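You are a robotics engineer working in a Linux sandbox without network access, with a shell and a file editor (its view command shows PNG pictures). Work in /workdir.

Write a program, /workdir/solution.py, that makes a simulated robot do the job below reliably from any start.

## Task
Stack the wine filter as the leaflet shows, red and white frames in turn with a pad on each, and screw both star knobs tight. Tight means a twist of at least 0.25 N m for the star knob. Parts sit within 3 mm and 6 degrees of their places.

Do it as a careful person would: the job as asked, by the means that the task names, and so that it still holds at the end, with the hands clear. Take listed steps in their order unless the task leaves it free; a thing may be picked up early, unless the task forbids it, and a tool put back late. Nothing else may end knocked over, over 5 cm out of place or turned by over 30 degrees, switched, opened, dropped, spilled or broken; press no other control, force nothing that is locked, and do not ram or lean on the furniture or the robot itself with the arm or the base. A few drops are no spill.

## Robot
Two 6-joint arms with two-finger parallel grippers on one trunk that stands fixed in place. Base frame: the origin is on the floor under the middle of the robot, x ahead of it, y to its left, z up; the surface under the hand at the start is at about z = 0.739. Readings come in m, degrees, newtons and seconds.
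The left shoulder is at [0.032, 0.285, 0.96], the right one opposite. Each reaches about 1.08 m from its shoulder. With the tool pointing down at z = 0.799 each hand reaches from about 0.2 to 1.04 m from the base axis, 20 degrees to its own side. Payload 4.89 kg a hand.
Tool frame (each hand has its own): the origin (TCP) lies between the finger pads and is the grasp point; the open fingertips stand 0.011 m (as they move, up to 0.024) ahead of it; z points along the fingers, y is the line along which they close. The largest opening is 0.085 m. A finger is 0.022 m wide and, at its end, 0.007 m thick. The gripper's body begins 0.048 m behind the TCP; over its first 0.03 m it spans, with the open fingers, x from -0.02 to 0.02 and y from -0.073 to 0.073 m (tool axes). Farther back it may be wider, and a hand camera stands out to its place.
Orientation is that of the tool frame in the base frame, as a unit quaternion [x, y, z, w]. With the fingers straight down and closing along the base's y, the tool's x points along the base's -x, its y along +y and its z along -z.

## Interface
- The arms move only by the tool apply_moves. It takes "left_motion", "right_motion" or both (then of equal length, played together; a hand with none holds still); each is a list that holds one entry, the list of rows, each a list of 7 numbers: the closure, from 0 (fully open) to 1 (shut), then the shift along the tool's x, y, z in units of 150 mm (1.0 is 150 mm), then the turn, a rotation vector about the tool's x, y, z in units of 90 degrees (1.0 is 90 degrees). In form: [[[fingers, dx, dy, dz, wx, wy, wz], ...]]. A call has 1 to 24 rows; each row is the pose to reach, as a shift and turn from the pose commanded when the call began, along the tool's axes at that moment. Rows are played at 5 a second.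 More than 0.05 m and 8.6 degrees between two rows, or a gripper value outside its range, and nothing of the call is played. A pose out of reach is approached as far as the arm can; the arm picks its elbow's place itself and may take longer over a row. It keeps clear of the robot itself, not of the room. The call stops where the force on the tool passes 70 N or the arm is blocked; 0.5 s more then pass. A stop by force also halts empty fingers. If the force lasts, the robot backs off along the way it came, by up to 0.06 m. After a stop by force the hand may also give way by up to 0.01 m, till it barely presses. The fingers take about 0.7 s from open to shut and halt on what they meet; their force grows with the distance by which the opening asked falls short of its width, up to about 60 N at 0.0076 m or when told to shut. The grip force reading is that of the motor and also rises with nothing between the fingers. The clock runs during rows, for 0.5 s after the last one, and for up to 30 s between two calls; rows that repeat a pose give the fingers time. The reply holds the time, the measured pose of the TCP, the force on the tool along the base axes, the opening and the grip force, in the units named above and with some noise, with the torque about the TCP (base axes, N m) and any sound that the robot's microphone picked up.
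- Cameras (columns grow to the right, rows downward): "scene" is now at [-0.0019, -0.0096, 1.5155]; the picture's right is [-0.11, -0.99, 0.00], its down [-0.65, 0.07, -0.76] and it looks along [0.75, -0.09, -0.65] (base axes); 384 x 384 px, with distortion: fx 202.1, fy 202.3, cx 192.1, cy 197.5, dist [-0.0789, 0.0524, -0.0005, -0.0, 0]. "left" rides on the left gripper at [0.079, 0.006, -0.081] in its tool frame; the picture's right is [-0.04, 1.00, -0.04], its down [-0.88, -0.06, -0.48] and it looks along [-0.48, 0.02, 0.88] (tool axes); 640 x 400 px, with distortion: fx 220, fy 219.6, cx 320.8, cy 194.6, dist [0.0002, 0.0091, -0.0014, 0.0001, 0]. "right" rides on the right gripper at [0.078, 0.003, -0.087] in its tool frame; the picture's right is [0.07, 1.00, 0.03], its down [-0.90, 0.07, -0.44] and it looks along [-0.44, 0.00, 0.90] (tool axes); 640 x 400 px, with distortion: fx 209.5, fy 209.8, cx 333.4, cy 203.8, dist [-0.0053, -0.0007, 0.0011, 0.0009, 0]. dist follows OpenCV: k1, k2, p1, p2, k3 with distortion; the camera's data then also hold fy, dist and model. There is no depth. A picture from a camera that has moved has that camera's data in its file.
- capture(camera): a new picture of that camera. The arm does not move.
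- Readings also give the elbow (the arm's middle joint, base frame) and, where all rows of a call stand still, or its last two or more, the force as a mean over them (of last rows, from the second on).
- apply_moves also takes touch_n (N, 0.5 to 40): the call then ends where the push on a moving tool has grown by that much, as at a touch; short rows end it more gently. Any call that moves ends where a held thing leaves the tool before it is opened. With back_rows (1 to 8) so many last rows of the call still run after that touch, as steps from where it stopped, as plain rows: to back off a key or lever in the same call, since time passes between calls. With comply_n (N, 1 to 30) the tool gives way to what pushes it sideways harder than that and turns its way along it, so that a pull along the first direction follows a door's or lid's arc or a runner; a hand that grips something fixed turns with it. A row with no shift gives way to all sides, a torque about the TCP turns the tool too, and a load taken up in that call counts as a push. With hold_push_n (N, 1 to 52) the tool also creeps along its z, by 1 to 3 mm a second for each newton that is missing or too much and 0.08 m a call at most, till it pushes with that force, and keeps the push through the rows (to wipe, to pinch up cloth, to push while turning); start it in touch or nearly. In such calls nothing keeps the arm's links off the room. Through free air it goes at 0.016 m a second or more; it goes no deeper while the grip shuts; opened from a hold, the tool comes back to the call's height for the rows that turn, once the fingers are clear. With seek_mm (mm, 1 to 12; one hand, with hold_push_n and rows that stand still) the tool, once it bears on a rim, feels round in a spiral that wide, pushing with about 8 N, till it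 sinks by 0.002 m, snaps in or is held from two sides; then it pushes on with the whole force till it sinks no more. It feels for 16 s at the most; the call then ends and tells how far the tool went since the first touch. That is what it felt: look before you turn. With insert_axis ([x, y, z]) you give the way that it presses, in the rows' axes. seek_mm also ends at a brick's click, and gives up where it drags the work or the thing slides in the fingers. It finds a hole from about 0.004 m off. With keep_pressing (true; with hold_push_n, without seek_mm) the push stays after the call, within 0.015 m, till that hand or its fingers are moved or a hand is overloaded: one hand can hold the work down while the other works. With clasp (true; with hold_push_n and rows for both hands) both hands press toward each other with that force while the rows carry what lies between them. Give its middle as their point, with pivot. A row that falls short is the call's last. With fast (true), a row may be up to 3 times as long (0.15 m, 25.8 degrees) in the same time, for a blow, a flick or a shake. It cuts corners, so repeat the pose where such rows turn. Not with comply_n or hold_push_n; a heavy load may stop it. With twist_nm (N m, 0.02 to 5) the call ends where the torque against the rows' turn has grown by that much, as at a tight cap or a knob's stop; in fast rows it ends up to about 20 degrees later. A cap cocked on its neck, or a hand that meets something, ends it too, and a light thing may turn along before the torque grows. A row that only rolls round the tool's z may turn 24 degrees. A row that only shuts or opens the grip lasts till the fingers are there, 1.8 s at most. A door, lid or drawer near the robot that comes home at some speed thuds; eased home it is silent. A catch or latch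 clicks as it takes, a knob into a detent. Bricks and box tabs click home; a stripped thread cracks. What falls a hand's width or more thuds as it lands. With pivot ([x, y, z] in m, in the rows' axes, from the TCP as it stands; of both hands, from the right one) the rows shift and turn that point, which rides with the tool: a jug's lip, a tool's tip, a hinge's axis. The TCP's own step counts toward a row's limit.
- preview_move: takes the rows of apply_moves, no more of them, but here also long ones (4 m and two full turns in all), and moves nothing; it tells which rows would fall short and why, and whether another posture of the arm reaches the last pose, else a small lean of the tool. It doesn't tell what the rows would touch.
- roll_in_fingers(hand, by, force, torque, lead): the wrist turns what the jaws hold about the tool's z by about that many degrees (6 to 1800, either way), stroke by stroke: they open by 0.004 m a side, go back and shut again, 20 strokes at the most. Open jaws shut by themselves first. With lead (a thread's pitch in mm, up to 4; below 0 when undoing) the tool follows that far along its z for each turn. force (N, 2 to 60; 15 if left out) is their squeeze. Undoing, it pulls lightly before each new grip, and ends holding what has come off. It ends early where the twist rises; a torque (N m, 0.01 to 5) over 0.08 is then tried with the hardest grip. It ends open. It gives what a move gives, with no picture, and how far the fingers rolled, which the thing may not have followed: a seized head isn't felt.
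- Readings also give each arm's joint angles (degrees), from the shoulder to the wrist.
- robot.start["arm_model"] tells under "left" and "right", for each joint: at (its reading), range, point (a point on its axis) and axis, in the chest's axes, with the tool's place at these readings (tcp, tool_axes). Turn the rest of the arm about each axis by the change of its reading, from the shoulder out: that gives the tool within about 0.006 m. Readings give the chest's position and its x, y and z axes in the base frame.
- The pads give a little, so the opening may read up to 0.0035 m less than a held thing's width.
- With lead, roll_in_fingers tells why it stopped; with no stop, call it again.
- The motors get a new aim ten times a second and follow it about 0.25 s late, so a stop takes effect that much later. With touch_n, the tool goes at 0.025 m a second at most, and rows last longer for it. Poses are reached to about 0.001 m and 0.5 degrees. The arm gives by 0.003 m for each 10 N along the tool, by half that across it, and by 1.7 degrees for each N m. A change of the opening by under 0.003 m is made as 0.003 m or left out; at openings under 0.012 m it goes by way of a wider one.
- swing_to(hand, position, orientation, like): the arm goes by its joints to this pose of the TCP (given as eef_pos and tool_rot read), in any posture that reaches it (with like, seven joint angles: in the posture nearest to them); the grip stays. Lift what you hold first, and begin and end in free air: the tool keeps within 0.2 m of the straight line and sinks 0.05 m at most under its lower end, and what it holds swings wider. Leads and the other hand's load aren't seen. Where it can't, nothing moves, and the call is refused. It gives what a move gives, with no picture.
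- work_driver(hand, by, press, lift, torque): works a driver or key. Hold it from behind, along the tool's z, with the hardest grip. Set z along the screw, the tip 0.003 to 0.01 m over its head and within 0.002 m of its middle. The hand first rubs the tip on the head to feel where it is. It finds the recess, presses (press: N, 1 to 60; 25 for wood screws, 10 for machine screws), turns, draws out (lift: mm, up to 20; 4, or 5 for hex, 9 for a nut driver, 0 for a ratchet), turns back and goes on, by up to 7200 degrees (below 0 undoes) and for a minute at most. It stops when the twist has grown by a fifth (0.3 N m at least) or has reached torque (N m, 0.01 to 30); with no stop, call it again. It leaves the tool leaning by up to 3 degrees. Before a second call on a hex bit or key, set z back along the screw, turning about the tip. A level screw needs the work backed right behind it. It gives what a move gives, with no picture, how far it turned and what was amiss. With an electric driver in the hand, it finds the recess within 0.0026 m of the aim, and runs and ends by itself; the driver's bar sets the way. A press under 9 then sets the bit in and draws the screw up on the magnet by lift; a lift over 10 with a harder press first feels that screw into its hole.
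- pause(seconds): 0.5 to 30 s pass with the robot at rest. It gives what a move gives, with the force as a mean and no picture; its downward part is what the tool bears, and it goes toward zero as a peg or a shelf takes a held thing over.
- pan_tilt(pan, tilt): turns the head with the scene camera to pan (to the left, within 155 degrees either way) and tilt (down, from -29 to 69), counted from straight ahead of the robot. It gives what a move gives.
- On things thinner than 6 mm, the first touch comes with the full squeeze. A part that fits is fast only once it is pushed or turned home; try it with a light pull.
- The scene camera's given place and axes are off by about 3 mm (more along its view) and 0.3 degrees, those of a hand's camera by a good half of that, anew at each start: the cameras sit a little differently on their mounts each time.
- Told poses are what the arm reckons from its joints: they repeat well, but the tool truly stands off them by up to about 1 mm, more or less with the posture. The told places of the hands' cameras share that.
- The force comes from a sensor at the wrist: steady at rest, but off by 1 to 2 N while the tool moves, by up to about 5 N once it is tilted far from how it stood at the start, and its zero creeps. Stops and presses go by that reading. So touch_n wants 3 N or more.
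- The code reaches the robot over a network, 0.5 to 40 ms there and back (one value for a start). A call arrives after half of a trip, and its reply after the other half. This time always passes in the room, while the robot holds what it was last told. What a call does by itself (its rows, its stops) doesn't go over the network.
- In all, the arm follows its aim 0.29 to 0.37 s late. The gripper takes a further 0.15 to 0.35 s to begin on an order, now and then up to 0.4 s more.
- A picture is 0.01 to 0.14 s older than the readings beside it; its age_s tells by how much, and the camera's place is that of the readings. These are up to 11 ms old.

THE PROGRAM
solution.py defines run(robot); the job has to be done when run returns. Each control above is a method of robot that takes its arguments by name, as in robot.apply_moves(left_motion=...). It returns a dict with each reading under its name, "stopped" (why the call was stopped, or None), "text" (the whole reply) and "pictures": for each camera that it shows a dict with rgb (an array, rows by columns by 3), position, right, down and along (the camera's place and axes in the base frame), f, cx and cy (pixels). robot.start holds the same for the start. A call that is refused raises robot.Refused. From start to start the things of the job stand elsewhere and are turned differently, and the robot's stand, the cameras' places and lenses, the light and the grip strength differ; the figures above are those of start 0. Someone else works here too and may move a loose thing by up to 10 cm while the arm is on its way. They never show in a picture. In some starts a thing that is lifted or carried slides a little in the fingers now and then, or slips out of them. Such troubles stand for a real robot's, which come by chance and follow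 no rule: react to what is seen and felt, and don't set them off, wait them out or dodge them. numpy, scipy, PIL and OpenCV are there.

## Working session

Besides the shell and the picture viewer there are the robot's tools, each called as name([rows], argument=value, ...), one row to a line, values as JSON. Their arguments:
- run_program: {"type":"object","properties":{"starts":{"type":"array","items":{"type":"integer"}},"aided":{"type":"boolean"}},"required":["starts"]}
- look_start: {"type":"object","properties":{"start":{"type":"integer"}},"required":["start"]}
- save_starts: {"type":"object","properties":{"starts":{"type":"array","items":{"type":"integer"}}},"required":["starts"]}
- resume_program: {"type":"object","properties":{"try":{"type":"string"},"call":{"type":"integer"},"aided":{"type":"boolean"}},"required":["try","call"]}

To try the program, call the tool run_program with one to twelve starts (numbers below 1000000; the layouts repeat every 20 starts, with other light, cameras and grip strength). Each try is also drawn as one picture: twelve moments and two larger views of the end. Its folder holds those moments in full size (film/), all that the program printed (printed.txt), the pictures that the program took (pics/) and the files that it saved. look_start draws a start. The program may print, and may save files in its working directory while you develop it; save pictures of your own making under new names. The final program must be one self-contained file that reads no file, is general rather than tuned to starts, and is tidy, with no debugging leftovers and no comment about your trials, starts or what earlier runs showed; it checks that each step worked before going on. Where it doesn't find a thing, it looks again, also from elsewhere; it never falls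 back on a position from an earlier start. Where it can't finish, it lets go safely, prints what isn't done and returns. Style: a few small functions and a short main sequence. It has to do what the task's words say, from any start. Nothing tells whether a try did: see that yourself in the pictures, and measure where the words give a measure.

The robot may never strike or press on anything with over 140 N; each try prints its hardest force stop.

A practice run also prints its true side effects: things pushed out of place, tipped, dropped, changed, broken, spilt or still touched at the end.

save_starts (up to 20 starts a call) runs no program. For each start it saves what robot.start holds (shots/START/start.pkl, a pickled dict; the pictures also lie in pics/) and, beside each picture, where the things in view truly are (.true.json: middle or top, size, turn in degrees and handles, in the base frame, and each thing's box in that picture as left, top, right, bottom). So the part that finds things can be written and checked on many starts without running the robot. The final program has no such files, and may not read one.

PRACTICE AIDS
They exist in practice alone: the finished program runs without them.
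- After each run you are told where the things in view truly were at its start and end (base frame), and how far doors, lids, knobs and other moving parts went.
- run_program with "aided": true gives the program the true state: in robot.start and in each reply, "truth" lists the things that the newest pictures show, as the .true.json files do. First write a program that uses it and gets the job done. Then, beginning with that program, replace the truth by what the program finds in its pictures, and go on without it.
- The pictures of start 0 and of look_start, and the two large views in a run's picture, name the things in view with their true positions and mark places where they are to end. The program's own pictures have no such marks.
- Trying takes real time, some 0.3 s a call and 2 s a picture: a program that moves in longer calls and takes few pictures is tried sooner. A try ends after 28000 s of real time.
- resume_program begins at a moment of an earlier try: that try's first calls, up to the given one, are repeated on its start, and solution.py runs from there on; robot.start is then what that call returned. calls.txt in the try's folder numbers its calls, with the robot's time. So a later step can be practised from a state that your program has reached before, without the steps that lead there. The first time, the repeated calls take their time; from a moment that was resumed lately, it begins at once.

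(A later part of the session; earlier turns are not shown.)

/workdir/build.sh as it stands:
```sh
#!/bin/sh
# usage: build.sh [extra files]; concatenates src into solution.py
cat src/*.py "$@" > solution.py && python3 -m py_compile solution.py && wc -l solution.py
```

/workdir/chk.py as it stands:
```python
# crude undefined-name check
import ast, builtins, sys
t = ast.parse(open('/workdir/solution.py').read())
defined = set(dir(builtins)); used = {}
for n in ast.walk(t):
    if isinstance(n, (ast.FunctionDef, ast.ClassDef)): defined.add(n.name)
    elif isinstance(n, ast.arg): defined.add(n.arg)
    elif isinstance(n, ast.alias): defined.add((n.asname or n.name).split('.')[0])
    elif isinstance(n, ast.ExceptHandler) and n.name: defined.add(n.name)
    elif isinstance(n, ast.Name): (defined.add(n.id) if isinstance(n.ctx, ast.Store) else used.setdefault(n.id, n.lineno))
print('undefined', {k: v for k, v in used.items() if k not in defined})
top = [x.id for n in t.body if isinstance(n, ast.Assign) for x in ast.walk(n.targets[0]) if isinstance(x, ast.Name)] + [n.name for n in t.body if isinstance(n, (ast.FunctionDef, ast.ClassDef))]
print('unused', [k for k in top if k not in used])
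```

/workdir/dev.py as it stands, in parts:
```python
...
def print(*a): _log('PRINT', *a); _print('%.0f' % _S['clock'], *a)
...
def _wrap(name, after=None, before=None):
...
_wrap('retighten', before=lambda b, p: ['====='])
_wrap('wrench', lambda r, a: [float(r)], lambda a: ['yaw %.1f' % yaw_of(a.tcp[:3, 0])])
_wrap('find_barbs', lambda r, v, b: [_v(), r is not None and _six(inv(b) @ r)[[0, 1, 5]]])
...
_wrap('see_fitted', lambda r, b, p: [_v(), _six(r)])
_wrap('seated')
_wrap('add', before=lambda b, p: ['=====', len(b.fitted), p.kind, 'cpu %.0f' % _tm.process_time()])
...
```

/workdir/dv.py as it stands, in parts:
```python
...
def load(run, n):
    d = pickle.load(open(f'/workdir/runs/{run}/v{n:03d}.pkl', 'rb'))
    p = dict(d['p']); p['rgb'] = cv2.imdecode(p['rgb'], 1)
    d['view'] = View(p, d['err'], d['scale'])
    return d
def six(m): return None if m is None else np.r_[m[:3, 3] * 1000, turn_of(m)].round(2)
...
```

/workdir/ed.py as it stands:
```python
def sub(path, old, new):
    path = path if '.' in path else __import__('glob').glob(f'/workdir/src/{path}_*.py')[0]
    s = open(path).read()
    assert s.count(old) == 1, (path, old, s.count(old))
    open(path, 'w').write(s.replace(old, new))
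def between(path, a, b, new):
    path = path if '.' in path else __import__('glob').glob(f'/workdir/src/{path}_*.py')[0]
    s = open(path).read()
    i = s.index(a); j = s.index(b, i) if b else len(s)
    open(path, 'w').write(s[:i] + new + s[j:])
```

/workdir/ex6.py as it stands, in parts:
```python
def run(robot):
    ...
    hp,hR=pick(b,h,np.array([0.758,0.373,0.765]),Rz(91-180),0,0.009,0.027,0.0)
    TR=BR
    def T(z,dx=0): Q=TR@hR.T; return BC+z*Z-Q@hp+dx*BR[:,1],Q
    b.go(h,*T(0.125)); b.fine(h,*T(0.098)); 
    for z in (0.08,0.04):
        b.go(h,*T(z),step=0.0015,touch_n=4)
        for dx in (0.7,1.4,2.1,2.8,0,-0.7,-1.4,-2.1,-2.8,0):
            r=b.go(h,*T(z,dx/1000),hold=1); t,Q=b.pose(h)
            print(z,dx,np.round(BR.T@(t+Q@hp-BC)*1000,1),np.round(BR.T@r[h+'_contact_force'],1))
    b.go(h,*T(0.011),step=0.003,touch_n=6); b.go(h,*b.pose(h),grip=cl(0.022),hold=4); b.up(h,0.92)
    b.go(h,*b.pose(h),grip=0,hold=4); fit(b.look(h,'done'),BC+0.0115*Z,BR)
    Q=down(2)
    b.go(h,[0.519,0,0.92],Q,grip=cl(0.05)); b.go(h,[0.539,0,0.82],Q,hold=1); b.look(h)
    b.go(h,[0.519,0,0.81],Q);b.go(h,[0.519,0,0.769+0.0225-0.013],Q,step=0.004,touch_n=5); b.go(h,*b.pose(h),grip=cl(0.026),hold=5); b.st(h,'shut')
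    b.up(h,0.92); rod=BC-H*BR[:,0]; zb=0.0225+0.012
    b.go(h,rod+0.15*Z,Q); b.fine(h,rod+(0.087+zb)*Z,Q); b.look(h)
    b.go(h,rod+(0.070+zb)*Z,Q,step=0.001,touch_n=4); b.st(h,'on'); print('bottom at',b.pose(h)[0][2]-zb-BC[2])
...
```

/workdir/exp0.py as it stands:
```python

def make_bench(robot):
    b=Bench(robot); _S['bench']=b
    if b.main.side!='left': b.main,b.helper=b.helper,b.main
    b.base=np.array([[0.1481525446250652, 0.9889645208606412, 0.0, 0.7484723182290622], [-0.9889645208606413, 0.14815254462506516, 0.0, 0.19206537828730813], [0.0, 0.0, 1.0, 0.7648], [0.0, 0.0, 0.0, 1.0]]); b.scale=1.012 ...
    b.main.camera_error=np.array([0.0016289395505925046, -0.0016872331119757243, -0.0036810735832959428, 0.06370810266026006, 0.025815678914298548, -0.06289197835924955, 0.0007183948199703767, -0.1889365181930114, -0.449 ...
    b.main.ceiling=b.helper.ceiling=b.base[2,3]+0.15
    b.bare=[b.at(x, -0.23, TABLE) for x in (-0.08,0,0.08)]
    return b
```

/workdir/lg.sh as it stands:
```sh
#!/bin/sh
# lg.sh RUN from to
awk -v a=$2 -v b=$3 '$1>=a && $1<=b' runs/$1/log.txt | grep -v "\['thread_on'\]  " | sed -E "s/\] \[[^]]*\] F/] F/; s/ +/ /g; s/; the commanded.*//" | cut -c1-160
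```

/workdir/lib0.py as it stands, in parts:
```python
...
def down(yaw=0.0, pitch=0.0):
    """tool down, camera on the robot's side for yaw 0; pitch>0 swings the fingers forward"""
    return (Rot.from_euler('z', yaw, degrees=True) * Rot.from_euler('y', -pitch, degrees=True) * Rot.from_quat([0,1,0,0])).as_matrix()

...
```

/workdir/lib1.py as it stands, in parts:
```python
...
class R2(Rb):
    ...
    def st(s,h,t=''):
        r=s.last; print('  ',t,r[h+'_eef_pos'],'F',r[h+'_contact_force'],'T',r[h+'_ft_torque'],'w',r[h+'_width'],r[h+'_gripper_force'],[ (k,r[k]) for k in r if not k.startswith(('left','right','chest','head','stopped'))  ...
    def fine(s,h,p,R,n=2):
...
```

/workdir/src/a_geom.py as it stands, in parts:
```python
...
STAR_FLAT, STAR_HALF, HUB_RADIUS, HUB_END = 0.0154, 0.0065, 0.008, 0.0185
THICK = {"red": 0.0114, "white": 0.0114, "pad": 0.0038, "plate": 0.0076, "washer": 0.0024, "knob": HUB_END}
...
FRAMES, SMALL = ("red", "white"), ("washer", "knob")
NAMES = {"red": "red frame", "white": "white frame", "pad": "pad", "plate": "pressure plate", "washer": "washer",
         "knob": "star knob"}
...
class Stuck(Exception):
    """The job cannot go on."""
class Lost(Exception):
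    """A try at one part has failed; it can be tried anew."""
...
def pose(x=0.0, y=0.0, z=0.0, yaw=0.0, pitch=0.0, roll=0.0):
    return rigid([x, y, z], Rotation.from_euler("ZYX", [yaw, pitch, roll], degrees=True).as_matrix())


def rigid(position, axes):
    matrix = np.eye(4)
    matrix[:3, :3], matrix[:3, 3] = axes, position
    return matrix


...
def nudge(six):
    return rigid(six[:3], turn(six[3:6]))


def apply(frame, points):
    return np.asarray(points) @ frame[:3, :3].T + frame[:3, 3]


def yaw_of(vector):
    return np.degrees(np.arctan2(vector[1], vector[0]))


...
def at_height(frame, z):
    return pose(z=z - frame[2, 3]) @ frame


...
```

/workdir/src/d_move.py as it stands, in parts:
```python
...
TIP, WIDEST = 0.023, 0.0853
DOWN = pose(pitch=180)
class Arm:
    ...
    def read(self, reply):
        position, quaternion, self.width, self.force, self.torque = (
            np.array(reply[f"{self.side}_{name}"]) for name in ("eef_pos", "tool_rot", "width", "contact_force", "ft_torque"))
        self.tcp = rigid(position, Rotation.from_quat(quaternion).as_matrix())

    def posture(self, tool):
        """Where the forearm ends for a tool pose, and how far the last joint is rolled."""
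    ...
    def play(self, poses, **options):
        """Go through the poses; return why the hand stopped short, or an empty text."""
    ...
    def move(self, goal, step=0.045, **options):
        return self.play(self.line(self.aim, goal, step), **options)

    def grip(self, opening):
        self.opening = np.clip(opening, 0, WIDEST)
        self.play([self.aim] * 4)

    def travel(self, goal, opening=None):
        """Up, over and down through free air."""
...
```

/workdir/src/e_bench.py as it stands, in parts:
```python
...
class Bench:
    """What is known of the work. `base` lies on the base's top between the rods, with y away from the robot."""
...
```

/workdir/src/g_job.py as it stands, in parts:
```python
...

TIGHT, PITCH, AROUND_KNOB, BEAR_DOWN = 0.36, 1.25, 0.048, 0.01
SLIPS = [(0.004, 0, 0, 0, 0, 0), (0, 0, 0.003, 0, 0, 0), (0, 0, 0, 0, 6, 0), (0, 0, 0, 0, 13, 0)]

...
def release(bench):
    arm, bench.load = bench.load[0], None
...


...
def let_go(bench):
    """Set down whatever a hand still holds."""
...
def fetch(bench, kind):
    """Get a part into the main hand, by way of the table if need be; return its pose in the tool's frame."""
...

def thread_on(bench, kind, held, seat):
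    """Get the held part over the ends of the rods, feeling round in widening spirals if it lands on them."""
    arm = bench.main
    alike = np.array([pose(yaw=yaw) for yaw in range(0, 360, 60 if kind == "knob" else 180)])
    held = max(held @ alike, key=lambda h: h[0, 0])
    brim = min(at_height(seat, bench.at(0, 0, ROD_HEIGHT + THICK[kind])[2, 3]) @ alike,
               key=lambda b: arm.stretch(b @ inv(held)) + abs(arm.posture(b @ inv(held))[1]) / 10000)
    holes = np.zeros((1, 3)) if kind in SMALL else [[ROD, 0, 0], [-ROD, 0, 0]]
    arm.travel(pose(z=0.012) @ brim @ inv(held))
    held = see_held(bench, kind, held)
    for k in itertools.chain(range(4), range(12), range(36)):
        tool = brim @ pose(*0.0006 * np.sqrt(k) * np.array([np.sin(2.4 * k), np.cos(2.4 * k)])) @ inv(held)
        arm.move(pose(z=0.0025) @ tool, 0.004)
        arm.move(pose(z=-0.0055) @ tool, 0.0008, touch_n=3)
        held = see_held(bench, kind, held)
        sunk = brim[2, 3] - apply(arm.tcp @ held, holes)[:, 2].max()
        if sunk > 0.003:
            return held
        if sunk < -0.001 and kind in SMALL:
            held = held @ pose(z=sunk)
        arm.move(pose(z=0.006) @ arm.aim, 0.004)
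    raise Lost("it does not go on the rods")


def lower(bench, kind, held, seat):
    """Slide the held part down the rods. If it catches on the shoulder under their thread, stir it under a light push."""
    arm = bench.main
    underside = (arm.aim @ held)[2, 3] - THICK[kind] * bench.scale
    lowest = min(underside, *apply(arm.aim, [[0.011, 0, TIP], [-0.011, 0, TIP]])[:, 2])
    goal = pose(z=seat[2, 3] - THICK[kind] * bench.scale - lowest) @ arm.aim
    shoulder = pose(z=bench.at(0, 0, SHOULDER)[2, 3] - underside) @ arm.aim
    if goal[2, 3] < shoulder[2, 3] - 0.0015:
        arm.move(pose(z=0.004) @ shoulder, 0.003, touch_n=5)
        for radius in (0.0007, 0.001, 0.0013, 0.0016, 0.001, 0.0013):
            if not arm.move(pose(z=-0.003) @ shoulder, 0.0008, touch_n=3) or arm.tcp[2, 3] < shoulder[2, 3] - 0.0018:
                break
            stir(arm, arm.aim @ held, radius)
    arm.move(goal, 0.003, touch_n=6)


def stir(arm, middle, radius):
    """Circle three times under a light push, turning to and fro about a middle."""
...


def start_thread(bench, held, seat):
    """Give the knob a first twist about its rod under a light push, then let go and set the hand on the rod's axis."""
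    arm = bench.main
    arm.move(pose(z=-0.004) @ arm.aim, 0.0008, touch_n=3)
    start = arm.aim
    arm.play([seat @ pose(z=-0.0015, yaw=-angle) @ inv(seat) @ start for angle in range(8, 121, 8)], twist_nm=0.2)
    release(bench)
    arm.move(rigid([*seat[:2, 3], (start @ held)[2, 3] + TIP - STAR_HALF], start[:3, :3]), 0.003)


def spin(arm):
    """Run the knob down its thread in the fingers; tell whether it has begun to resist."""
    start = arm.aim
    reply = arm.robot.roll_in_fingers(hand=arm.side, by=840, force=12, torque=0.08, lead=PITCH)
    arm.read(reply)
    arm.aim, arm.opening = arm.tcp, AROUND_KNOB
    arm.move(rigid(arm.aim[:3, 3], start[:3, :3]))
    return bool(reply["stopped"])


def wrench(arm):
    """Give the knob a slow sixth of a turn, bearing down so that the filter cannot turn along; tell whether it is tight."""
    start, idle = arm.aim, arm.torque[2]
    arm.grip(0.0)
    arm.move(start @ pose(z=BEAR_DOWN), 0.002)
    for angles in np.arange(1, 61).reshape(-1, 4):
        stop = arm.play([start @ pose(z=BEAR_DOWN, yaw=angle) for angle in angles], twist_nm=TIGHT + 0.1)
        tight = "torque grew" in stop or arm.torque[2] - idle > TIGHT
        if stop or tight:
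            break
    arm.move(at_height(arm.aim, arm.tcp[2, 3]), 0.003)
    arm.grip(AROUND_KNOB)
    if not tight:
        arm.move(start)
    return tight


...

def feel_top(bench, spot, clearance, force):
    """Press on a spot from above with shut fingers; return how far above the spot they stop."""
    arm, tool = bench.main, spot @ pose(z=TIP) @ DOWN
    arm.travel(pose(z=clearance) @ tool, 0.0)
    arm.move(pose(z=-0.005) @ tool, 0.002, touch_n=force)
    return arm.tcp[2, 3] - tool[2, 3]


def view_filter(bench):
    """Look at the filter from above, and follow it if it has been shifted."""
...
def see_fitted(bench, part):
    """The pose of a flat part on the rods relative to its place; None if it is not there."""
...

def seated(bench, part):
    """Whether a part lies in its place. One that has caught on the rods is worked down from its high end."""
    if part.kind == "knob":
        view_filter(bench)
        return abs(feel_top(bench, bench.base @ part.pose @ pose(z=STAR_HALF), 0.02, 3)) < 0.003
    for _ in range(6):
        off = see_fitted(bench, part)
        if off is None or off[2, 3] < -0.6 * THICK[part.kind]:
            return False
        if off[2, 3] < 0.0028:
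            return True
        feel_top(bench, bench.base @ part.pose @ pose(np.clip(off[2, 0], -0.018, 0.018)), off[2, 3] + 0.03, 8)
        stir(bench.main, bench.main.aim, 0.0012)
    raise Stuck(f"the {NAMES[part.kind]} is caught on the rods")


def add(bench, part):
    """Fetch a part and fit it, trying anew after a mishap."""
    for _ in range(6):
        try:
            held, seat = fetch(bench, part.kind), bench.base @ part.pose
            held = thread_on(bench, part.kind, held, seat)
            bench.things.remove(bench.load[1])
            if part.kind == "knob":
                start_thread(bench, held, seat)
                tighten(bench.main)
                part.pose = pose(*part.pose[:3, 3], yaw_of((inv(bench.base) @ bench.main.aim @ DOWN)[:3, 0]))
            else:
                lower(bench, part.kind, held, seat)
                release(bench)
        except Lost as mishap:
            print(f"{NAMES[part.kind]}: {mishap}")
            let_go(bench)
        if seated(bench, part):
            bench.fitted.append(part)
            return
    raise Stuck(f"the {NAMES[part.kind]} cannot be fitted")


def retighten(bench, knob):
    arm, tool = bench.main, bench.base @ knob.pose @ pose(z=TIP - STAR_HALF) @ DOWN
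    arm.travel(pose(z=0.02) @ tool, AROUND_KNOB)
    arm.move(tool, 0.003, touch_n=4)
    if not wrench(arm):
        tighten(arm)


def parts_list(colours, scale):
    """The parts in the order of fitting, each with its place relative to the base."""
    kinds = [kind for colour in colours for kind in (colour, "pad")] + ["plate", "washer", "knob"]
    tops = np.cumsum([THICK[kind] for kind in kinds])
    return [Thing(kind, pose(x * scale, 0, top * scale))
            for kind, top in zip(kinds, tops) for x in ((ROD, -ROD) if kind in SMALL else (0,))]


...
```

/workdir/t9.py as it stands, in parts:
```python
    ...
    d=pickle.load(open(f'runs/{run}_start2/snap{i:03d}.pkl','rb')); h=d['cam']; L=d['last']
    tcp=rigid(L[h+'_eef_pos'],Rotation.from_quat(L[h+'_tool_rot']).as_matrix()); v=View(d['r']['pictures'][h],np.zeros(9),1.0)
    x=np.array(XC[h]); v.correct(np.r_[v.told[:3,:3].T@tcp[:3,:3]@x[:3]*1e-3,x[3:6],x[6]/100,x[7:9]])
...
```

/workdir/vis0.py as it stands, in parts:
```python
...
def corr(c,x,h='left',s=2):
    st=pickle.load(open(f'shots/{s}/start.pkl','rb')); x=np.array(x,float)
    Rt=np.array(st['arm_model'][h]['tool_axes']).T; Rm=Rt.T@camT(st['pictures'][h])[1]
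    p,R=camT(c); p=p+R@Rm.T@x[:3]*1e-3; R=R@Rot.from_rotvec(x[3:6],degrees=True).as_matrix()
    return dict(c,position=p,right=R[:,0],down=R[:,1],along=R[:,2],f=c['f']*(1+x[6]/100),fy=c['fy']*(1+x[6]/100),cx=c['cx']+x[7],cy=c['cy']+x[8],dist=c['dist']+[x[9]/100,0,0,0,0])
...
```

resume_program(try="019_start63", call=403, aided=true)

```text
start 63: the program ran to its end; ended at 1330 s after 193 calls; force stops 0; side effects: none; picture: runs/021_start63/film.png
truly, at the start (base frame, m): red filter frame middle [0.639, 0.539, 0.752], turned -46.0 degrees; filter pad middle [0.672, 0.39, 0.758], turned -9.0 degrees; white filter frame middle [1.01, -0.156, 0.748], turned -77.0 degrees; filter pad middle [0.728, -0.027, 0.758], turned -16.0 degrees; red filter frame middle [0.822, 0.593, 0.75], turned 42.0 degrees; filter pad middle [0.824, 0.421, 0.758], turned 11.0 degrees; white filter frame middle [0.752, -0.169, 0.752], turned -164.0 degrees; filter pad middle [0.89, -0.006, 0.758], turned 12.0 degrees; pressure plate middle [0.878, 0.129, 0.759], turned -87.0 degrees; washer middle [0.773, 0.322, 0.755], turned -74.0 degrees; washer middle [0.809, 0.068, 0.755], turned -99.0 degrees; star knob middle [0.673, 0.311, 0.759], turned -144.0 degrees; star knob middle [0.669, 0.044, 0.759], turned -142.0 degrees; filter base middle [0.736, 0.19, 0.798], turned -81.0 degrees; grey plastic board middle [0.779, 0.197, 0.746], turned -81.0 degrees
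truly, at the end (base frame, m): red filter frame middle [0.749, 0.192, 0.769], turned -82.0 degrees; filter pad middle [0.749, 0.191, 0.777], turned 98.0 degrees; white filter frame middle [0.749, 0.192, 0.815], turned 97.0 degrees; filter pad middle [0.749, 0.192, 0.792], turned 98.0 degrees; red filter frame middle [0.749, 0.191, 0.8], turned -82.0 degrees; filter pad middle [0.749, 0.191, 0.808], turned 98.0 degrees; white filter frame middle [0.749, 0.191, 0.785], turned 98.0 degrees; filter pad middle [0.749, 0.192, 0.823], turned -83.0 degrees; pressure plate middle [0.748, 0.192, 0.837], turned -83.0 degrees; washer middle [0.755, 0.139, 0.834], turned -73.0 degrees; star knob middle [0.756, 0.139, 0.848], turned 78.0 degrees; star knob middle [0.742, 0.244, 0.848], turned 55.0 degrees; filter base middle [0.739, 0.19, 0.798], turned -82.0 degrees; grey plastic board middle [0.78, 0.196, 0.746], turned -81.0 degrees; wine filter leaflet middle [1.05, 0.245, 0.87], turned -80.0 degrees
1138 fit 0.5368058 [-52.8  -0.8  90.5   0.    0.  100.6]
```

```bash
cd /workdir; grep -E " (A|Q) " runs/021_start63/log.txt | sed -E 's/ +/ /g'; grep -E "TEXT|find_barbs" runs/021_start63/log.txt
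```

```text
1146.5 A idle w 0.048 Fz 1.5 Tz [0.01 0.01 0.01] sd [0.01 0.01 0. ]
1146.5 Q idle [(None, None), (None, None)]
1156.6 A (0.0295, 0) w 0.0312 Fz 1.8 Tz [ 0.01 0.02 -0.03 -0.05 -0.05 -0.02 -0.02] sd [0.13 0.04 0.03]
1165.0 A (0.0295, 0.005) w 0.0312 Fz 11.8 Tz [ 0.03 -0.01 0. -0.04 -0.04 -0.03 0.01] sd [0.06 0.04 0.02]
1173.4 A (0.0295, 0.01) w 0.0312 Fz 21.8 Tz [-0.03 -0.03 -0.06 -0.03 -0.02 -0.04 -0.05] sd [0.08 0.03 0.01]
1185.0 A (0.026, 0) w 0.0312 Fz 1.1 Tz [ 0.06 0.04 0.08 0.05 -0.02 0.05 0.02] sd [0.13 0.11 0.03]
1193.4 A (0.026, 0.005) w 0.0312 Fz 10.1 Tz [ 0.05 0. 0.05 -0.04 -0.09 -0.05 -0.16] sd [0.26 0.15 0.07]
1201.8 A (0.026, 0.01) w 0.0312 Fz 20.9 Tz [-0.2 -0.15 0.03 0.11 0.08 -0.06 -0.1 ] sd [0.37 0.16 0.11]
1213.5 A (0.0, 0) w 0.0312 Fz 1.2 Tz [ 0.2 -0.12 0.2 -0.14 0.07 0.07 0.06] sd [0.65 0.22 0.13]
1221.9 A (0.0, 0.005) w 0.0312 Fz 8.4 Tz [-0.01 0.22 0.08 0.17 -0.17 0.3 -0.1 ] sd [0.23 0.27 0.16]
1230.3 A (0.0, 0.01) w 0.0312 Fz 18.2 Tz [ 0.16 0.23 -0.18 0.17 -0.13 0.11 -0.01] sd [0.43 0.15 0.15]
1239.8 A (-3, -0.44) w 0.0312 Fz -1.9 Tz [-0.28 -0.2 ] sd [0.01 0.11 0.04]
1242.7 A (-6, -0.37) w 0.0312 Fz -1.8 Tz [-0.23 -0.16] sd [0.02 0. 0.04]
1245.6 A (-9, -0.35) w 0.0312 Fz -2.4 Tz [-0.19 -0.17] sd [0.04 0.09 0.01]
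1248.5 A (-12, -0.29) w 0.0312 Fz -1.0 Tz [-0.2 -0.14] sd [0.01 0.03 0.03]
1251.5 A (-15, -0.22) w 0.0312 Fz -2.4 Tz [-0.16 -0.1 ] sd [0.03 0.08 0.03]
1254.4 A (-18, -0.22) w 0.0312 Fz -1.9 Tz [-0.12 -0.07] sd [0.08 0. 0.02]
1257.3 A (-21, -0.17) w 0.0312 Fz -1.6 Tz [-0.1 -0.08] sd [0.01 0.04 0.01]
1260.2 A (-24, -0.12) w 0.0312 Fz -2.0 Tz [-0.09 -0.09] sd [0.15 0.14 0. ]
1263.1 A (-27, -0.15) w 0.0312 Fz -1.9 Tz [-0.09 -0.14] sd [0.17 0.1 0.03]
1266.1 A (-30, -0.1) w 0.0312 Fz -1.7 Tz [-0.03 -0.04] sd [0.15 0.06 0.01]
1269.0 A (-27, 0.12) w 0.0312 Fz -2.2 Tz [0.13 0.09] sd [0.01 0.01 0.02]
1271.9 A (-24, 0.19) w 0.0312 Fz -1.9 Tz [0.12 0.09] sd [0.02 0.01 0.01]
1274.8 A (-21, 0.22) w 0.0312 Fz -2.3 Tz [0.16 0.13] sd [0. 0.03 0.01]
1277.8 A (-18, 0.26) w 0.0312 Fz -2.2 Tz [0.17 0.13] sd [0.01 0.04 0.02]
1280.7 A (-15, 0.27) w 0.0312 Fz -1.7 Tz [0.2 0.16] sd [0.01 0. 0.02]
1283.6 A (-12, 0.33) w 0.0312 Fz -1.8 Tz [0.23 0.17] sd [0.01 0.01 0.03]
1286.5 A (-9, 0.41) w 0.0312 Fz -1.5 Tz [0.26 0.2 ] sd [0.01 0.02 0.03]
1289.4 A (-6, 0.37) w 0.0312 Fz -1.9 Tz [0.29 0.26] sd [0.01 0.04 0.01]
1292.4 A (-3, 0.42) w 0.0312 Fz -1.6 Tz [0.31 0.24] sd [0.01 0.01 0.04]
1295.3 A (0, 0.48) w 0.0316 Fz -2.2 Tz [0.29 0.21] sd [0.02 0.07 0.04]
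1298.2 A (3, 0.51) w 0.0316 Fz -2.4 Tz [0.33 0.27] sd [0.01 0. 0.03]
1301.1 A (6, 0.56) w 0.0316 Fz -1.2 Tz [0.4 0.38] sd [0.07 0.1 0.01]
1304.0 A (9, 0.6) w 0.0316 Fz -2.0 Tz [0.46 0.33] sd [0.15 0.09 0.07]
1307.0 A (12, 0.63) w 0.0316 Fz -1.9 Tz [0.44 0.35] sd [0.01 0.01 0.05]
1309.9 A (15, 0.66) w 0.032 Fz -1.9 Tz [0.52 0.4 ] sd [0.04 0.02 0.06]
1312.8 A (18, 0.68) w 0.032 Fz -2.8 Tz [0.5 0.39] sd [0.01 0.01 0.05]
1315.7 A (21, 0.73) w 0.0324 Fz -2.2 Tz [0.57 0.46] sd [0.34 0.17 0.05]
1318.7 A (24, 0.73) w 0.0324 Fz -2.5 Tz [0.52 0.41] sd [0.01 0.01 0.06]
1321.6 A (27, 0.74) w 0.0328 Fz -1.9 Tz [0.49 0.33] sd [0.17 0.05 0.08]
1324.7 A (30, 0.65) w 0.0331 Fz -2.8 Tz [0.34 0.39] sd [0.33 0.07 0.02]
1128.2  find_barbs v0 [-0.12  0.57 -1.02]
1130.1  find_barbs v1 [-0.35  0.71  0.19]
1131.9  find_barbs v2 [ 0.34 -0.76 -0.26]
1330.4  find_barbs v6 [0.61 0.39 0.08]
```

```bash
cd /workdir
python3 - <<'EOF'
from ed import *
between('g', 'def wrench(arm):', 'def feel_top', '''def wrench(bench):
    """Give the knob a slow sixth of a turn and tell whether it is tight.

    The hand bears down so that the filter cannot turn along. It grips lightly, as a hard grip blurs the torque.
    """
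    arm = bench.main
    start, idle, twists = arm.aim, arm.torque[2], [0.0]
    arm.grip(2 * STAR_FLAT * bench.scale - 0.0022)
    arm.move(start @ pose(z=BEAR_DOWN), 0.002)
    for angles in np.arange(1, 61).reshape(-1, 4):
        stop = arm.play([start @ pose(z=BEAR_DOWN, yaw=angle) for angle in angles], twist_nm=2 * TIGHT)
        twists.append(arm.torque[2] - idle)
        tight = "torque grew" in stop or twists[-1] > 1.6 * TIGHT or min(twists[-6:]) > 1.25 * TIGHT
        if stop or tight:
            break
    arm.move(at_height(arm.aim, arm.tcp[2, 3]), 0.003)
    arm.grip(AROUND_KNOB)
    if not tight:
        arm.move(start)
    return tight


def tighten(bench):
    """Screw the knob between the open fingers down until it is tight."""
    if not any(spin(bench.main) and wrench(bench) for _ in range(10)):
        raise Stuck("a star knob does not get tight")


''')
sub('g', 'TIGHT, PITCH, AROUND_KNOB, BEAR_DOWN = 0.36,', 'TIGHT, PITCH, AROUND_KNOB, BEAR_DOWN = 0.25,')
sub('g', 'tighten(bench.main)', 'tighten(bench)')
sub('g', '''    if not wrench(arm):
        tighten(arm)''', '''    if not wrench(bench):
        tighten(bench)''')
sub('dev.py', "lambda a: ['yaw %.1f' % yaw_of(a.tcp[:3, 0])]", "lambda a: ['yaw %.1f' % yaw_of(a.main.tcp[:3, 0])]")
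EOF
cat > tq.py <<'EOF'
# tq.py RUNPREFIX: torque readings while tightening
import re, sys, glob
for d in sorted(glob.glob(f'/workdir/runs/{sys.argv[1]}*')):
    out = d.split('/')[-1]
    for l in open(d + '/log.txt'):
        if 'wrench>' in l: out += ' /'
        if ' start_thread' in l and '[' not in l or 'retighten>' in l: out += '\n  '
        m = re.search(r"\['wrench'\] (\w*).* T \[([^\]]*)\]", l)
        if m:
            t = [float(x) for x in m.group(2).split()]
            out += ' %d%s%s' % (round(t[2] * 100), '*' if abs(t[0]) + abs(t[1]) > 0.8 else '', '!' if m.group(1) else '')
    print(out)
EOF
./lg.sh 019_start64 640 790 | cut -c1-140;  ./lg.sh 019_start76 985 1030 | cut -c1-140
```

```text
 647.4 . r ['pick'] [129.2 -72.6 17.3] lag [-0.3 0.2 -0.5] F [-0.4 -0.5 0.5] w 0.0445
 649.4 pick 0.0315 [-0. 0. 0.]
 652.3 TEXT ['heard: thud']
 652.3 STOP stopped in row 1 (right hand): the held thing left the tool
 652.3 PRINT star knob: it left the fingers
 654.4 find_barbs v77 [-0.29 0.44 0.11]
 661.2 . r ['feel_top'] [ 52.7 -0.1 115.8] lag [-0.4 -0.1 0.1] F [-0.2 0.1 0.7] w 0.0
 661.2 feel_top -4.9
 670.5 examine v80 knob [129.5 -72.8 1.3 0. 0. 129. ] -> None
 680.1 examine v83 knob [ 173.8 -122.1 -10.9 121.6 132.7 0. ] -> [ 174. -122. -10.9 119.3 134.8 0. ]
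 680.1 plan right cost 110 tip [6. 0. 0.] lean 30 place [ -0. -210. -11.5 1.6 90. -1.6]
 688.7 . r ['pick'] [ 174.8 -126.9 9.6] lag [0.1 0.5 0.6] F [-0.3 -1.2 -0.7] w 0.0445
 690.8 pick 0.0319 [0. 0. 0.]
 698.0 STOP stopped in row 21 (right hand): the held thing left the tool
 698.0 PRINT star knob: it left the fingers
 704.0 find_barbs v84 [0.07 0.23 0.14]
 710.8 . r ['feel_top'] [ 53. 0.1 115.2] lag [-0.1 0.1 -0.5] F [ 0.4 -0.3 0. ] w 0.0
 710.8 feel_top -5.5
 720.1 examine v87 knob [ 174. -122. -10.9 119.3 134.8 0. ] -> None
 729.2 examine v90 knob [ 17.7 -216.1 -20.6 88.6 156.7 0. ] -> [ 19.1 -215.9 -20.6 91.4 155.1 0. ]
 729.2 plan right cost 110 tip [6. 0. 0.] lean 30 place [ -0. -210. -11.5 -15.7 89. 15.7]
 738.8 . r ['pick'] [ 21.6 -220.6 -1.1] lag [-0.2 0.1 -0.4] F [-0.7 -0.6 -0.4] w 0.0445
 740.9 pick 0.0319 [-0. -0. -0.]
 750.8 . r ['put_down'] TOUCH [ -19.3 -216.6 -2.7] lag [-0.5 0.2 -0. ] F [-0.9 0.4 2.3] w 0.0319
 763.5 examine v93 knob [ -0. -210. -11.5 -15.7 89. 15.7] -> [ -5.8 -199.3 -11.5 59.2 83. 83. ]
 763.5 plan right cost 114 tip [ 0. -6. -6.] lean 30 place [ -0. -210. -8.4 0. 0. 40. ]
 774.1 . r ['pick'] [ -0.9 -197.2 2.1] lag [-0.3 0.3 0.2] F [0. 0. 1.] w 0.0479
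 775.9 pick 0.0365 [ 0. -0. 0.]
 786.7 . r ['put_down'] TOUCH [ -8.6 -199.4 -4.3] lag [0.1 0.3 0. ] F [0.6 1.1 4.9] w 0.0365
 992.8 examine v93 knob [-125.9 -75.9 1.4 0. 0. 109.8] -> [-126.1 -75.4 1.4 0. 0. 109.8]
 992.8 plan right cost 0 tip [ 0. 0. -6.] lean 0 place None
1000.4 . r ['pick'] [-125.8 -75.7 18.2] lag [ 0.3 -0.3 0.3] F [ 0.2 -0.9 1.1] w 0.0453
1004.0 PRINT star knob: the grasp missed
1007.8 find_barbs v94 [ 0.08 0.62 -0.04]
1014.4 . r ['feel_top'] [-53.8 0.2 117.5] lag [0.3 0.2 0.1] F [-0.1 -0.3 1. ] w 0.0
1014.4 feel_top -4.9
1023.2 examine v97 knob [-126.1 -75.4 1.4 0. 0. 109.8] -> None
```

```bash
cd /workdir && python3 - <<'EOF'
from ed import *
between('g', 'def start_thread(', 'def spin(', '''def start_thread(arm, middle):
    """Give the knob a first twist about its rod under a light push, then let go and set the fingers round its middle."""
    arm.move(pose(z=-0.004) @ arm.aim, 0.0008, touch_n=3)
    start = arm.aim
    arm.play([middle @ pose(z=-0.0015, yaw=-angle) @ inv(middle) @ start for angle in range(8, 121, 8)], twist_nm=0.2)
    arm.grip(AROUND_KNOB)
    arm.move(rigid(middle[:3, 3], start[:3, :3]) @ pose(z=STAR_HALF - TIP), 0.003)


''')
between('g', 'def tighten(', 'def feel_top(', '''def tighten(bench):
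    """Screw the knob between the open fingers down until it is tight."""
    if not any(spin(bench.main) and wrench(bench) for _ in range(9)):
        raise Lost("a knob does not get tight")


def screw_on(bench, knob, height):
    """Screw down the knob that the hand holds on its rod at the given height, and note how it ends up turned."""
    bench.load = None
    start_thread(bench.main, at_height(bench.base @ knob.pose, height))
    tighten(bench)
    knob.pose = pose(*knob.pose[:3, 3], yaw_of((inv(bench.base) @ bench.main.aim @ DOWN)[:3, 0]))


def straddle(bench, middle):
    """Set the open fingers round a knob on its rod."""
    tool = bench.base @ middle @ pose(z=TIP - STAR_HALF) @ DOWN
    bench.main.travel(pose(z=0.02) @ tool, AROUND_KNOB)
    bench.main.move(tool, 0.003, touch_n=4)


''')
between('g', 'def seated(', 'def parts_list(', '''def seated(bench, part):
    """Whether a flat part lies in its place. One that has caught on the rods is worked down from its high end."""
    for _ in range(6):
        off = see_fitted(bench, part)
        if off is None or off[2, 3] < -0.6 * THICK[part.kind]:
            return False
        if off[2, 3] < 0.0028:
            return True
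        feel_top(bench, bench.base @ part.pose @ pose(np.clip(off[2, 0], -0.018, 0.018)), off[2, 3] + 0.03, 8)
        stir(bench.main, bench.main.aim, 0.0012)
    raise Stuck(f"the {NAMES[part.kind]} is caught on the rods")


def screwed_down(bench, knob):
    """Whether a knob is down on its washer. One that merely sits on its rod is screwed down."""
    for _ in range(3):
        view_filter(bench)
        proud = feel_top(bench, bench.base @ knob.pose @ pose(z=STAR_HALF), 0.025, 3)
        if proud < 0.003:
            return proud > -0.003
        straddle(bench, knob.pose @ pose(z=proud))
        bench.main.grip(STAR_FLAT)
        screw_on(bench, knob, (bench.base @ knob.pose)[2, 3] + proud)
    raise Stuck("a star knob does not go down its thread")


def add(bench, part):
    """Fetch a part and fit it, trying anew after a mishap."""
    for _ in range(6):
        try:
            held = thread_on(bench, part, fetch(bench, part.kind))
            bench.things.remove(bench.load[1])
            if part.kind == "knob":
                screw_on(bench, part, (bench.main.tcp @ held)[2, 3])
            else:
                lower(bench, part, held)
                release(bench)
        except Lost as mishap:
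            print(f"{NAMES[part.kind]}: {mishap}")
            let_go(bench)
        if (screwed_down if part.kind == "knob" else seated)(bench, part):
            bench.fitted.append(part)
            return
    raise Stuck(f"the {NAMES[part.kind]} cannot be fitted")


def retighten(bench, knob):
    straddle(bench, knob.pose)
    if not wrench(bench):
        tighten(bench)


''')
sub('g', '''def thread_on(bench, kind, held, seat):
    """Get the held part over the ends of the rods, feeling round in widening spirals if it lands on them."""
    arm = bench.main
''', '''def thread_on(bench, part, held):
    """Get the held part over the ends of the rods, feeling round in widening spirals if it lands on them."""
    arm, kind, seat = bench.main, part.kind, bench.base @ part.pose
''')
sub('g', '''def lower(bench, kind, held, seat):
    """Slide the held part down the rods. If it catches on the shoulder under their thread, stir it under a light push."""
    arm = bench.main
''', '''def lower(bench, part, held):
    """Slide the held part down the rods. If it catches on the shoulder under their thread, stir it under a light push."""
    arm, kind, seat = bench.main, part.kind, bench.base @ part.pose
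''')
EOF
sed -i "s/^_wrap('seated')/_wrap('seated'); _wrap('screwed_down'); _wrap('straddle')/" dev.py
./build.sh dev.py && python3 chk.py
```

```text
1221 solution.py
undefined {}
unused []
```

```bash
cd /workdir && cat > exp1.py <<'EOF'
def _run(robot):
    b=make_bench(robot); arm=b.main
    parts=parts_list(2*FRAMES,b.scale)
    view_filter(b)
    knob=parts[-1]; knob.pose=knob.pose@pose(yaw=100.6)
    straddle(b,knob.pose); start=arm.aim
    arm.grip(0.029); arm.move(start@pose(yaw=-60)); arm.grip(AROUND_KNOB); arm.move(start)
    for _ in range(4):
        r=robot.roll_in_fingers(hand=arm.side,by=-840,force=12,lead=-PITCH); arm.read(r); arm.aim=arm.tcp
        if r['stopped']: break
    arm.opening=0.026
    up=pose(z=0.012)@arm.aim
    arm.move(up,0.003); arm.move(rigid(up[:3,3],start[:3,:3])@pose(yaw=20)); arm.move(pose(z=-0.006)@arm.aim,0.003)
    arm.grip(AROUND_KNOB)
    print(screwed_down(b,knob))
    retighten(b,knob)
EOF
./build.sh dev.py exp0.py exp1.py
```

```text
1247 solution.py
```

resume_program(try="019_start63", call=403, aided=true)

```text
start 63: the program ran to its end; ended at 1609 s after 75 calls; force stops 0; side effects: the hand isn't clear of wf knob2; picture: runs/022_start63/film.png
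truly, at the start (base frame, m): red filter frame middle [0.639, 0.539, 0.752], turned -46.0 degrees; filter pad middle [0.672, 0.39, 0.758], turned -9.0 degrees; white filter frame middle [1.01, -0.156, 0.748], turned -77.0 degrees; filter pad middle [0.728, -0.027, 0.758], turned -16.0 degrees; red filter frame middle [0.822, 0.593, 0.75], turned 42.0 degrees; filter pad middle [0.824, 0.421, 0.758], turned 11.0 degrees; white filter frame middle [0.752, -0.169, 0.752], turned -164.0 degrees; filter pad middle [0.89, -0.006, 0.758], turned 12.0 degrees; pressure plate middle [0.878, 0.129, 0.759], turned -87.0 degrees; washer middle [0.773, 0.322, 0.755], turned -74.0 degrees; washer middle [0.809, 0.068, 0.755], turned -99.0 degrees; star knob middle [0.673, 0.311, 0.759], turned -144.0 degrees; star knob middle [0.669, 0.044, 0.759], turned -142.0 degrees; filter base middle [0.736, 0.19, 0.798], turned -81.0 degrees; grey plastic board middle [0.779, 0.197, 0.746], turned -81.0 degrees
truly, at the end (base frame, m): red filter frame middle [0.748, 0.193, 0.769], turned -82.0 degrees; filter pad middle [0.748, 0.192, 0.777], turned 97.0 degrees; white filter frame middle [0.748, 0.193, 0.815], turned 97.0 degrees; filter pad middle [0.748, 0.193, 0.792], turned 98.0 degrees; red filter frame middle [0.748, 0.192, 0.8], turned -82.0 degrees; filter pad middle [0.748, 0.192, 0.808], turned 98.0 degrees; white filter frame middle [0.748, 0.192, 0.785], turned 98.0 degrees; filter pad middle [0.748, 0.193, 0.823], turned -82.0 degrees; pressure plate middle [0.747, 0.193, 0.837], turned -82.0 degrees; washer middle [0.754, 0.14, 0.834], turned -73.0 degrees; star knob middle [0.755, 0.14, 0.848], turned 115.0 degrees; star knob middle [0.741, 0.245, 0.848], turned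 -30.0 degrees; filter base middle [0.738, 0.191, 0.798], turned -82.0 degrees; grey plastic board middle [0.779, 0.198, 0.746], turned -81.0 degrees; wine filter leaflet middle [1.05, 0.245, 0.87], turned -80.0 degrees
1590 True
```

```bash
cd /workdir; R=$(ls runs | tail -1); ./lg.sh $R 0 9999 | grep -v "'wrench'" | cut -c1-140; python3 tq.py $R
```

```text
1128.2 find_barbs v0 [-0.12 0.57 -1.02]
1130.1 find_barbs v1 [-0.35 0.71 0.19]
1131.9 find_barbs v2 [ 0.21 -0.81 -0.16]
1135.6 . l ['straddle'] [-52.2 -0.1 106.6] lag [ 0.5 -0.1 -0.4] F [-0.7 -0.3 1.4] w 0.048
1215.4 ROLL ['fingers rolled: -840.0', 'strokes: 6'] [ -52.5 -1.1 109.8 1.3 0.6 -140.1] [0.1 0.4 1.1] [-0.04 0. 0. ] 0.0456
1284.9 ROLL ['fingers rolled: -730.0', 'strokes: 5'] [ -52.7 -1.4 113.6 -0.6 0. -129.6] [0. 0.6 0.2] [-0.07 -0.02 -0.01] 0.046
1348.6 STOP it has come off its thread and is still held
1348.6 ROLL ['fingers rolled: -720.0', 'strokes: 5', 'stopped: it has come off its thread and is still held'] [ -52.4 -1.3 121.5 0.5 0.1 -12
1360.9 find_barbs v3 [ 0.02 -1.08 -0.05]
1362.7 find_barbs v4 [0.11 0.68 0.05]
1364.5 find_barbs v5 [-0.13 -0.5 -0.09]
1369.0 . l ['feel_top'] TOUCH [-52.7 0. 128.1] lag [-0. 0. -0.] F [-0.2 -0.4 2.3] w 0.0
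1369.0 feel_top 8.1
1374.4 . l ['straddle'] [-52.6 0.1 114.7] lag [ 0. 0.1 -0.4] F [-0.2 0.2 0.8] w 0.0484
1378.3 . l ['start_thread'] TOUCH [-52.8 0.2 114.9] lag [-0.2 0.2 0. ] F [-0.5 0.4 1.6] w 0.0352
1382.0 . l ['start_thread'] [-51.7 -1.3 114.7] lag [ 1. -1.3 1.3] F [ 1.8 -3.7 4.2] w 0.0352 T [-0.01 -0.05 0.03] yaw 78.2
1445.2 ROLL ['fingers rolled: 840.0', 'strokes: 6'] [-53.1 -0.8 114.8 0.7 -0.5 -19.3] [-0.4 0.1 0.8] [-0.01 -0.07 0. ] 0.0516
1507.8 ROLL ['fingers rolled: 840.0', 'strokes: 6'] [-53. -0.8 112.4 0.2 1. -19.1] [-0.2 -0.4 0.6] [ 0.07 -0.04 0.01] 0.0516
1553.5 STOP the twist at the wrist rose to the torque asked for
1553.5 ROLL ['fingers rolled: 452.0', 'strokes: 5', 'stopped: the twist at the wrist rose to the torque asked for'] [-53.3 -0.8 112.7 -0.2 -
1555.8 wrench> yaw -161.6
1577.9 wrench 1.0
1581.1 find_barbs v6 [-0.79 -0.67 0.09]
1582.9 find_barbs v7 [0.12 0.94 0.11]
1584.7 find_barbs v8 [ 0.35 -1.31 -0.19]
1590.3 . l ['feel_top'] TOUCH [-52.9 -0.5 120.1] lag [-0.2 -0.5 -0. ] F [ 0.4 -0.2 2.2] w 0.0
1590.3 feel_top 0.1
1590.3 PRINT True
1590.3 retighten> =====
1595.6 . l ['straddle'] [-53.1 0.1 107.3] lag [-0.4 0.1 0.3] F [-0.1 -0.1 0.8] w 0.0476
1595.6 wrench> yaw 162.2
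1605.8 STOP stopped in row 4 (left hand): the torque grew by the amount asked
1608.6 wrench 1.0
1608.6 END cpu 3
022_start63 / -5* 26 18* 17 19* 37 25 15* 45
   / 9 10 23 -21!
```

```bash
cd /workdir && grep "'wrench'" runs/022_start63/log.txt | grep -o " w [0-9.]*" | tr -d '\n'; echo; python3 - <<'EOF'
import pickle
d=pickle.load(open('/workdir/shots/0/start.pkl','rb')) if __import__('os').path.exists('/workdir/shots/0/start.pkl') else None
m=d['arm_model']['left']; print([j['range'] for j in (m['joints'] if 'joints' in m else m)] if not isinstance(m,dict) or 'joints' in m else {k:(v.get('range') if isinstance(v,dict) else None) for k,v in m.items()})
from ed import *
between('g', 'def wrench(bench):', 'def screw_on', '''def clasp(bench, knob):
    """Grip a knob that is down on its washer across its flats; lightly, as a hard grip blurs the torque."""
    arm, flats = bench.main, 2 * STAR_FLAT * bench.scale
    tool, askew = rigid(apply(bench.base @ knob.pose, [0, 0, TIP - STAR_HALF]), arm.aim[:3, :3]), 0
    for way in (0, 1, -1):
        arm.grip(AROUND_KNOB)
        arm.move(tool @ pose(yaw=way * askew), 0.003)
        arm.grip(flats - 0.0022)
        if arm.width < flats + 0.001:
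            return
        askew = askew or 30 - np.degrees(np.arccos(min(0.875 * arm.width / flats, 1)))


def wrench(bench, knob):
    """Give a knob a slow sixth of a turn, bearing down so that the filter cannot turn along; tell whether it is tight."""
    arm, idle = bench.main, bench.main.torque[2]
    clasp(bench, knob)
    start, twists = arm.aim, [0.0]
    arm.move(start @ pose(z=BEAR_DOWN), 0.002)
    for angles in np.arange(1, 61).reshape(-1, 4):
        stop = arm.play([start @ pose(z=BEAR_DOWN, yaw=angle) for angle in angles], twist_nm=2 * TIGHT)
        twists.append(arm.torque[2] - idle)
        tight = "torque grew" in stop or twists[-1] > 1.6 * TIGHT or min(twists[-6:]) > 1.25 * TIGHT
        if stop or tight:
            break
    arm.move(at_height(arm.aim, arm.tcp[2, 3]), 0.003)
    arm.grip(AROUND_KNOB)
    if not tight:
        arm.move(start)
    return tight


def tighten(bench, knob):
    """Screw the knob between the open fingers down until it is tight."""
    if not any(spin(bench.main) and wrench(bench, knob) for _ in range(9)):
        raise Lost("a knob does not get tight")


''')
sub('g', '''    tighten(bench)
    knob.pose''', '''    tighten(bench, knob)
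    knob.pose''')
sub('g', '''    if not wrench(bench):
        tighten(bench)''', '''    if not wrench(bench, knob):
        tighten(bench, knob)''')
between('g', 'def straddle(', 'def feel_top(', '''def straddle(bench, middle):
    """Set the open fingers round a knob on its rod."""
    arm = bench.main
    tool = min(bench.base @ middle @ SIXTHS @ pose(z=TIP - STAR_HALF) @ DOWN, key=lambda t: abs(arm.posture(t)[1]))
    arm.travel(pose(z=0.02) @ tool, AROUND_KNOB)
    arm.move(tool, 0.003, touch_n=4)


''')
sub('g', '''    alike = np.array([pose(yaw=yaw) for yaw in range(0, 360, 60 if kind == "knob" else 180)])''', '''    alike = SIXTHS if kind == "knob" else SIXTHS[::3]''')
sub('g', '''SLIPS = [''', '''SIXTHS = np.array([pose(yaw=yaw) for yaw in range(0, 360, 60)])
SLIPS = [''')
sub('dev.py', "_wrap('wrench', lambda r, a: [float(r)], lambda a: [", "_wrap('clasp', lambda r, a, k: [a.main.width]); _wrap('wrench', lambda r, a, k: [float(r)], lambda a, k: [")
EOF
./build.sh dev.py && python3 chk.py
```

```text
 w 0.0356 w 0.0356 w 0.0352 w 0.0352 w 0.0352 w 0.0352 w 0.0352 w 0.0348 w 0.0348 w 0.0345 w 0.0345 w 0.0345 w 0.048 w 0.0341 w 0.0341 w 0.0331 w 0.0324 w 0.0312 w 0.0316 w 0.0316 w 0.048
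{'at': None, 'range': None, 'point': None, 'axis': None, 'slides': None, 'tcp': None, 'tool_axes': None}
1233 solution.py
undefined {}
unused []
```

```bash
cd /workdir && cat > t29.py <<'EOF'
from dv import *
class Mock:
    def __init__(s):
        s.p={'left':pose(.6,.1,1)@DOWN,'right':pose(.35,-.6,1.03)@DOWN}; s.w=0.085; s.k=17.; s.start=s.reply()
    def reply(s,stop=None):
        r={'stopped':stop,'clock':0,'text':''}
        for a,p in s.p.items():
            r.update({a+'_eef_pos':p[:3,3],a+'_tool_rot':Rotation.from_matrix(p[:3,:3]).as_quat(),a+'_width':s.w,a+'_contact_force':[0,0,0],a+'_ft_torque':[0,0,0.45*(s.w<0.04)]})
        return r
    def apply_moves(s,left_motion=None,**k):
        row=np.array(left_motion[0][-1]); s.p['left']=s.p['left']@nudge(np.r_[row[1:4]*.15,row[4:]*90])
        d=abs((yaw_of(s.p['left'][:3,0])-s.k+30)%60-30); s.w=max((1-row[0])*WIDEST,0.0353*np.cos(np.radians(30-d)))
        return s.reply()
    def roll_in_fingers(s,**k): return s.reply('x')
for k in (0,8,17,29,45,55):
    m=Mock(); m.k=k; b=Bench(m); b.base=pose(.7,.05,.765,-90); kn=parts_list(2*FRAMES,1)[-1]
    straddle(b,kn.pose); clasp(b,kn); print(k,b.main.width, six(inv(b.base)@b.main.tcp@DOWN)); b.main.grip(0.048); retighten(b,kn); screw_on(b,kn,0.86)
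print(pickle.load(open('shots/0/start.pkl','rb'))['arm_model']['left']['range'])
EOF
python3 t29.py
```

```text
0 0.030570696753590684 [-52.   -0.  105.8   0.   -0.   30. ]
8 0.0309503147752827 [-52.    -0.   105.8    0.    -0.    36.74]
17 0.03073591363154782 [-52.    -0.   105.8    0.    -0.    46.46]
29 0.03087407566202067 [-52.   -0.  105.8   0.   -0.   60. ]
45 0.03075989615486313 [-52.    -0.   105.8    0.    -0.    75.62]
55 0.03130277769177231 [-52.    -0.   105.8    0.    -0.    87.47]
[[-170.0, 170.0], [-95.0, 112.0], [0.0, 0.0], [2.0, 164.0], [-66.0, 273.0], [-170.0, 170.0], [-175.0, 175.0]]
```

```bash
cd /workdir && ./build.sh dev.py && cp -r src src_bak22
```

```text
1233 solution.py
```

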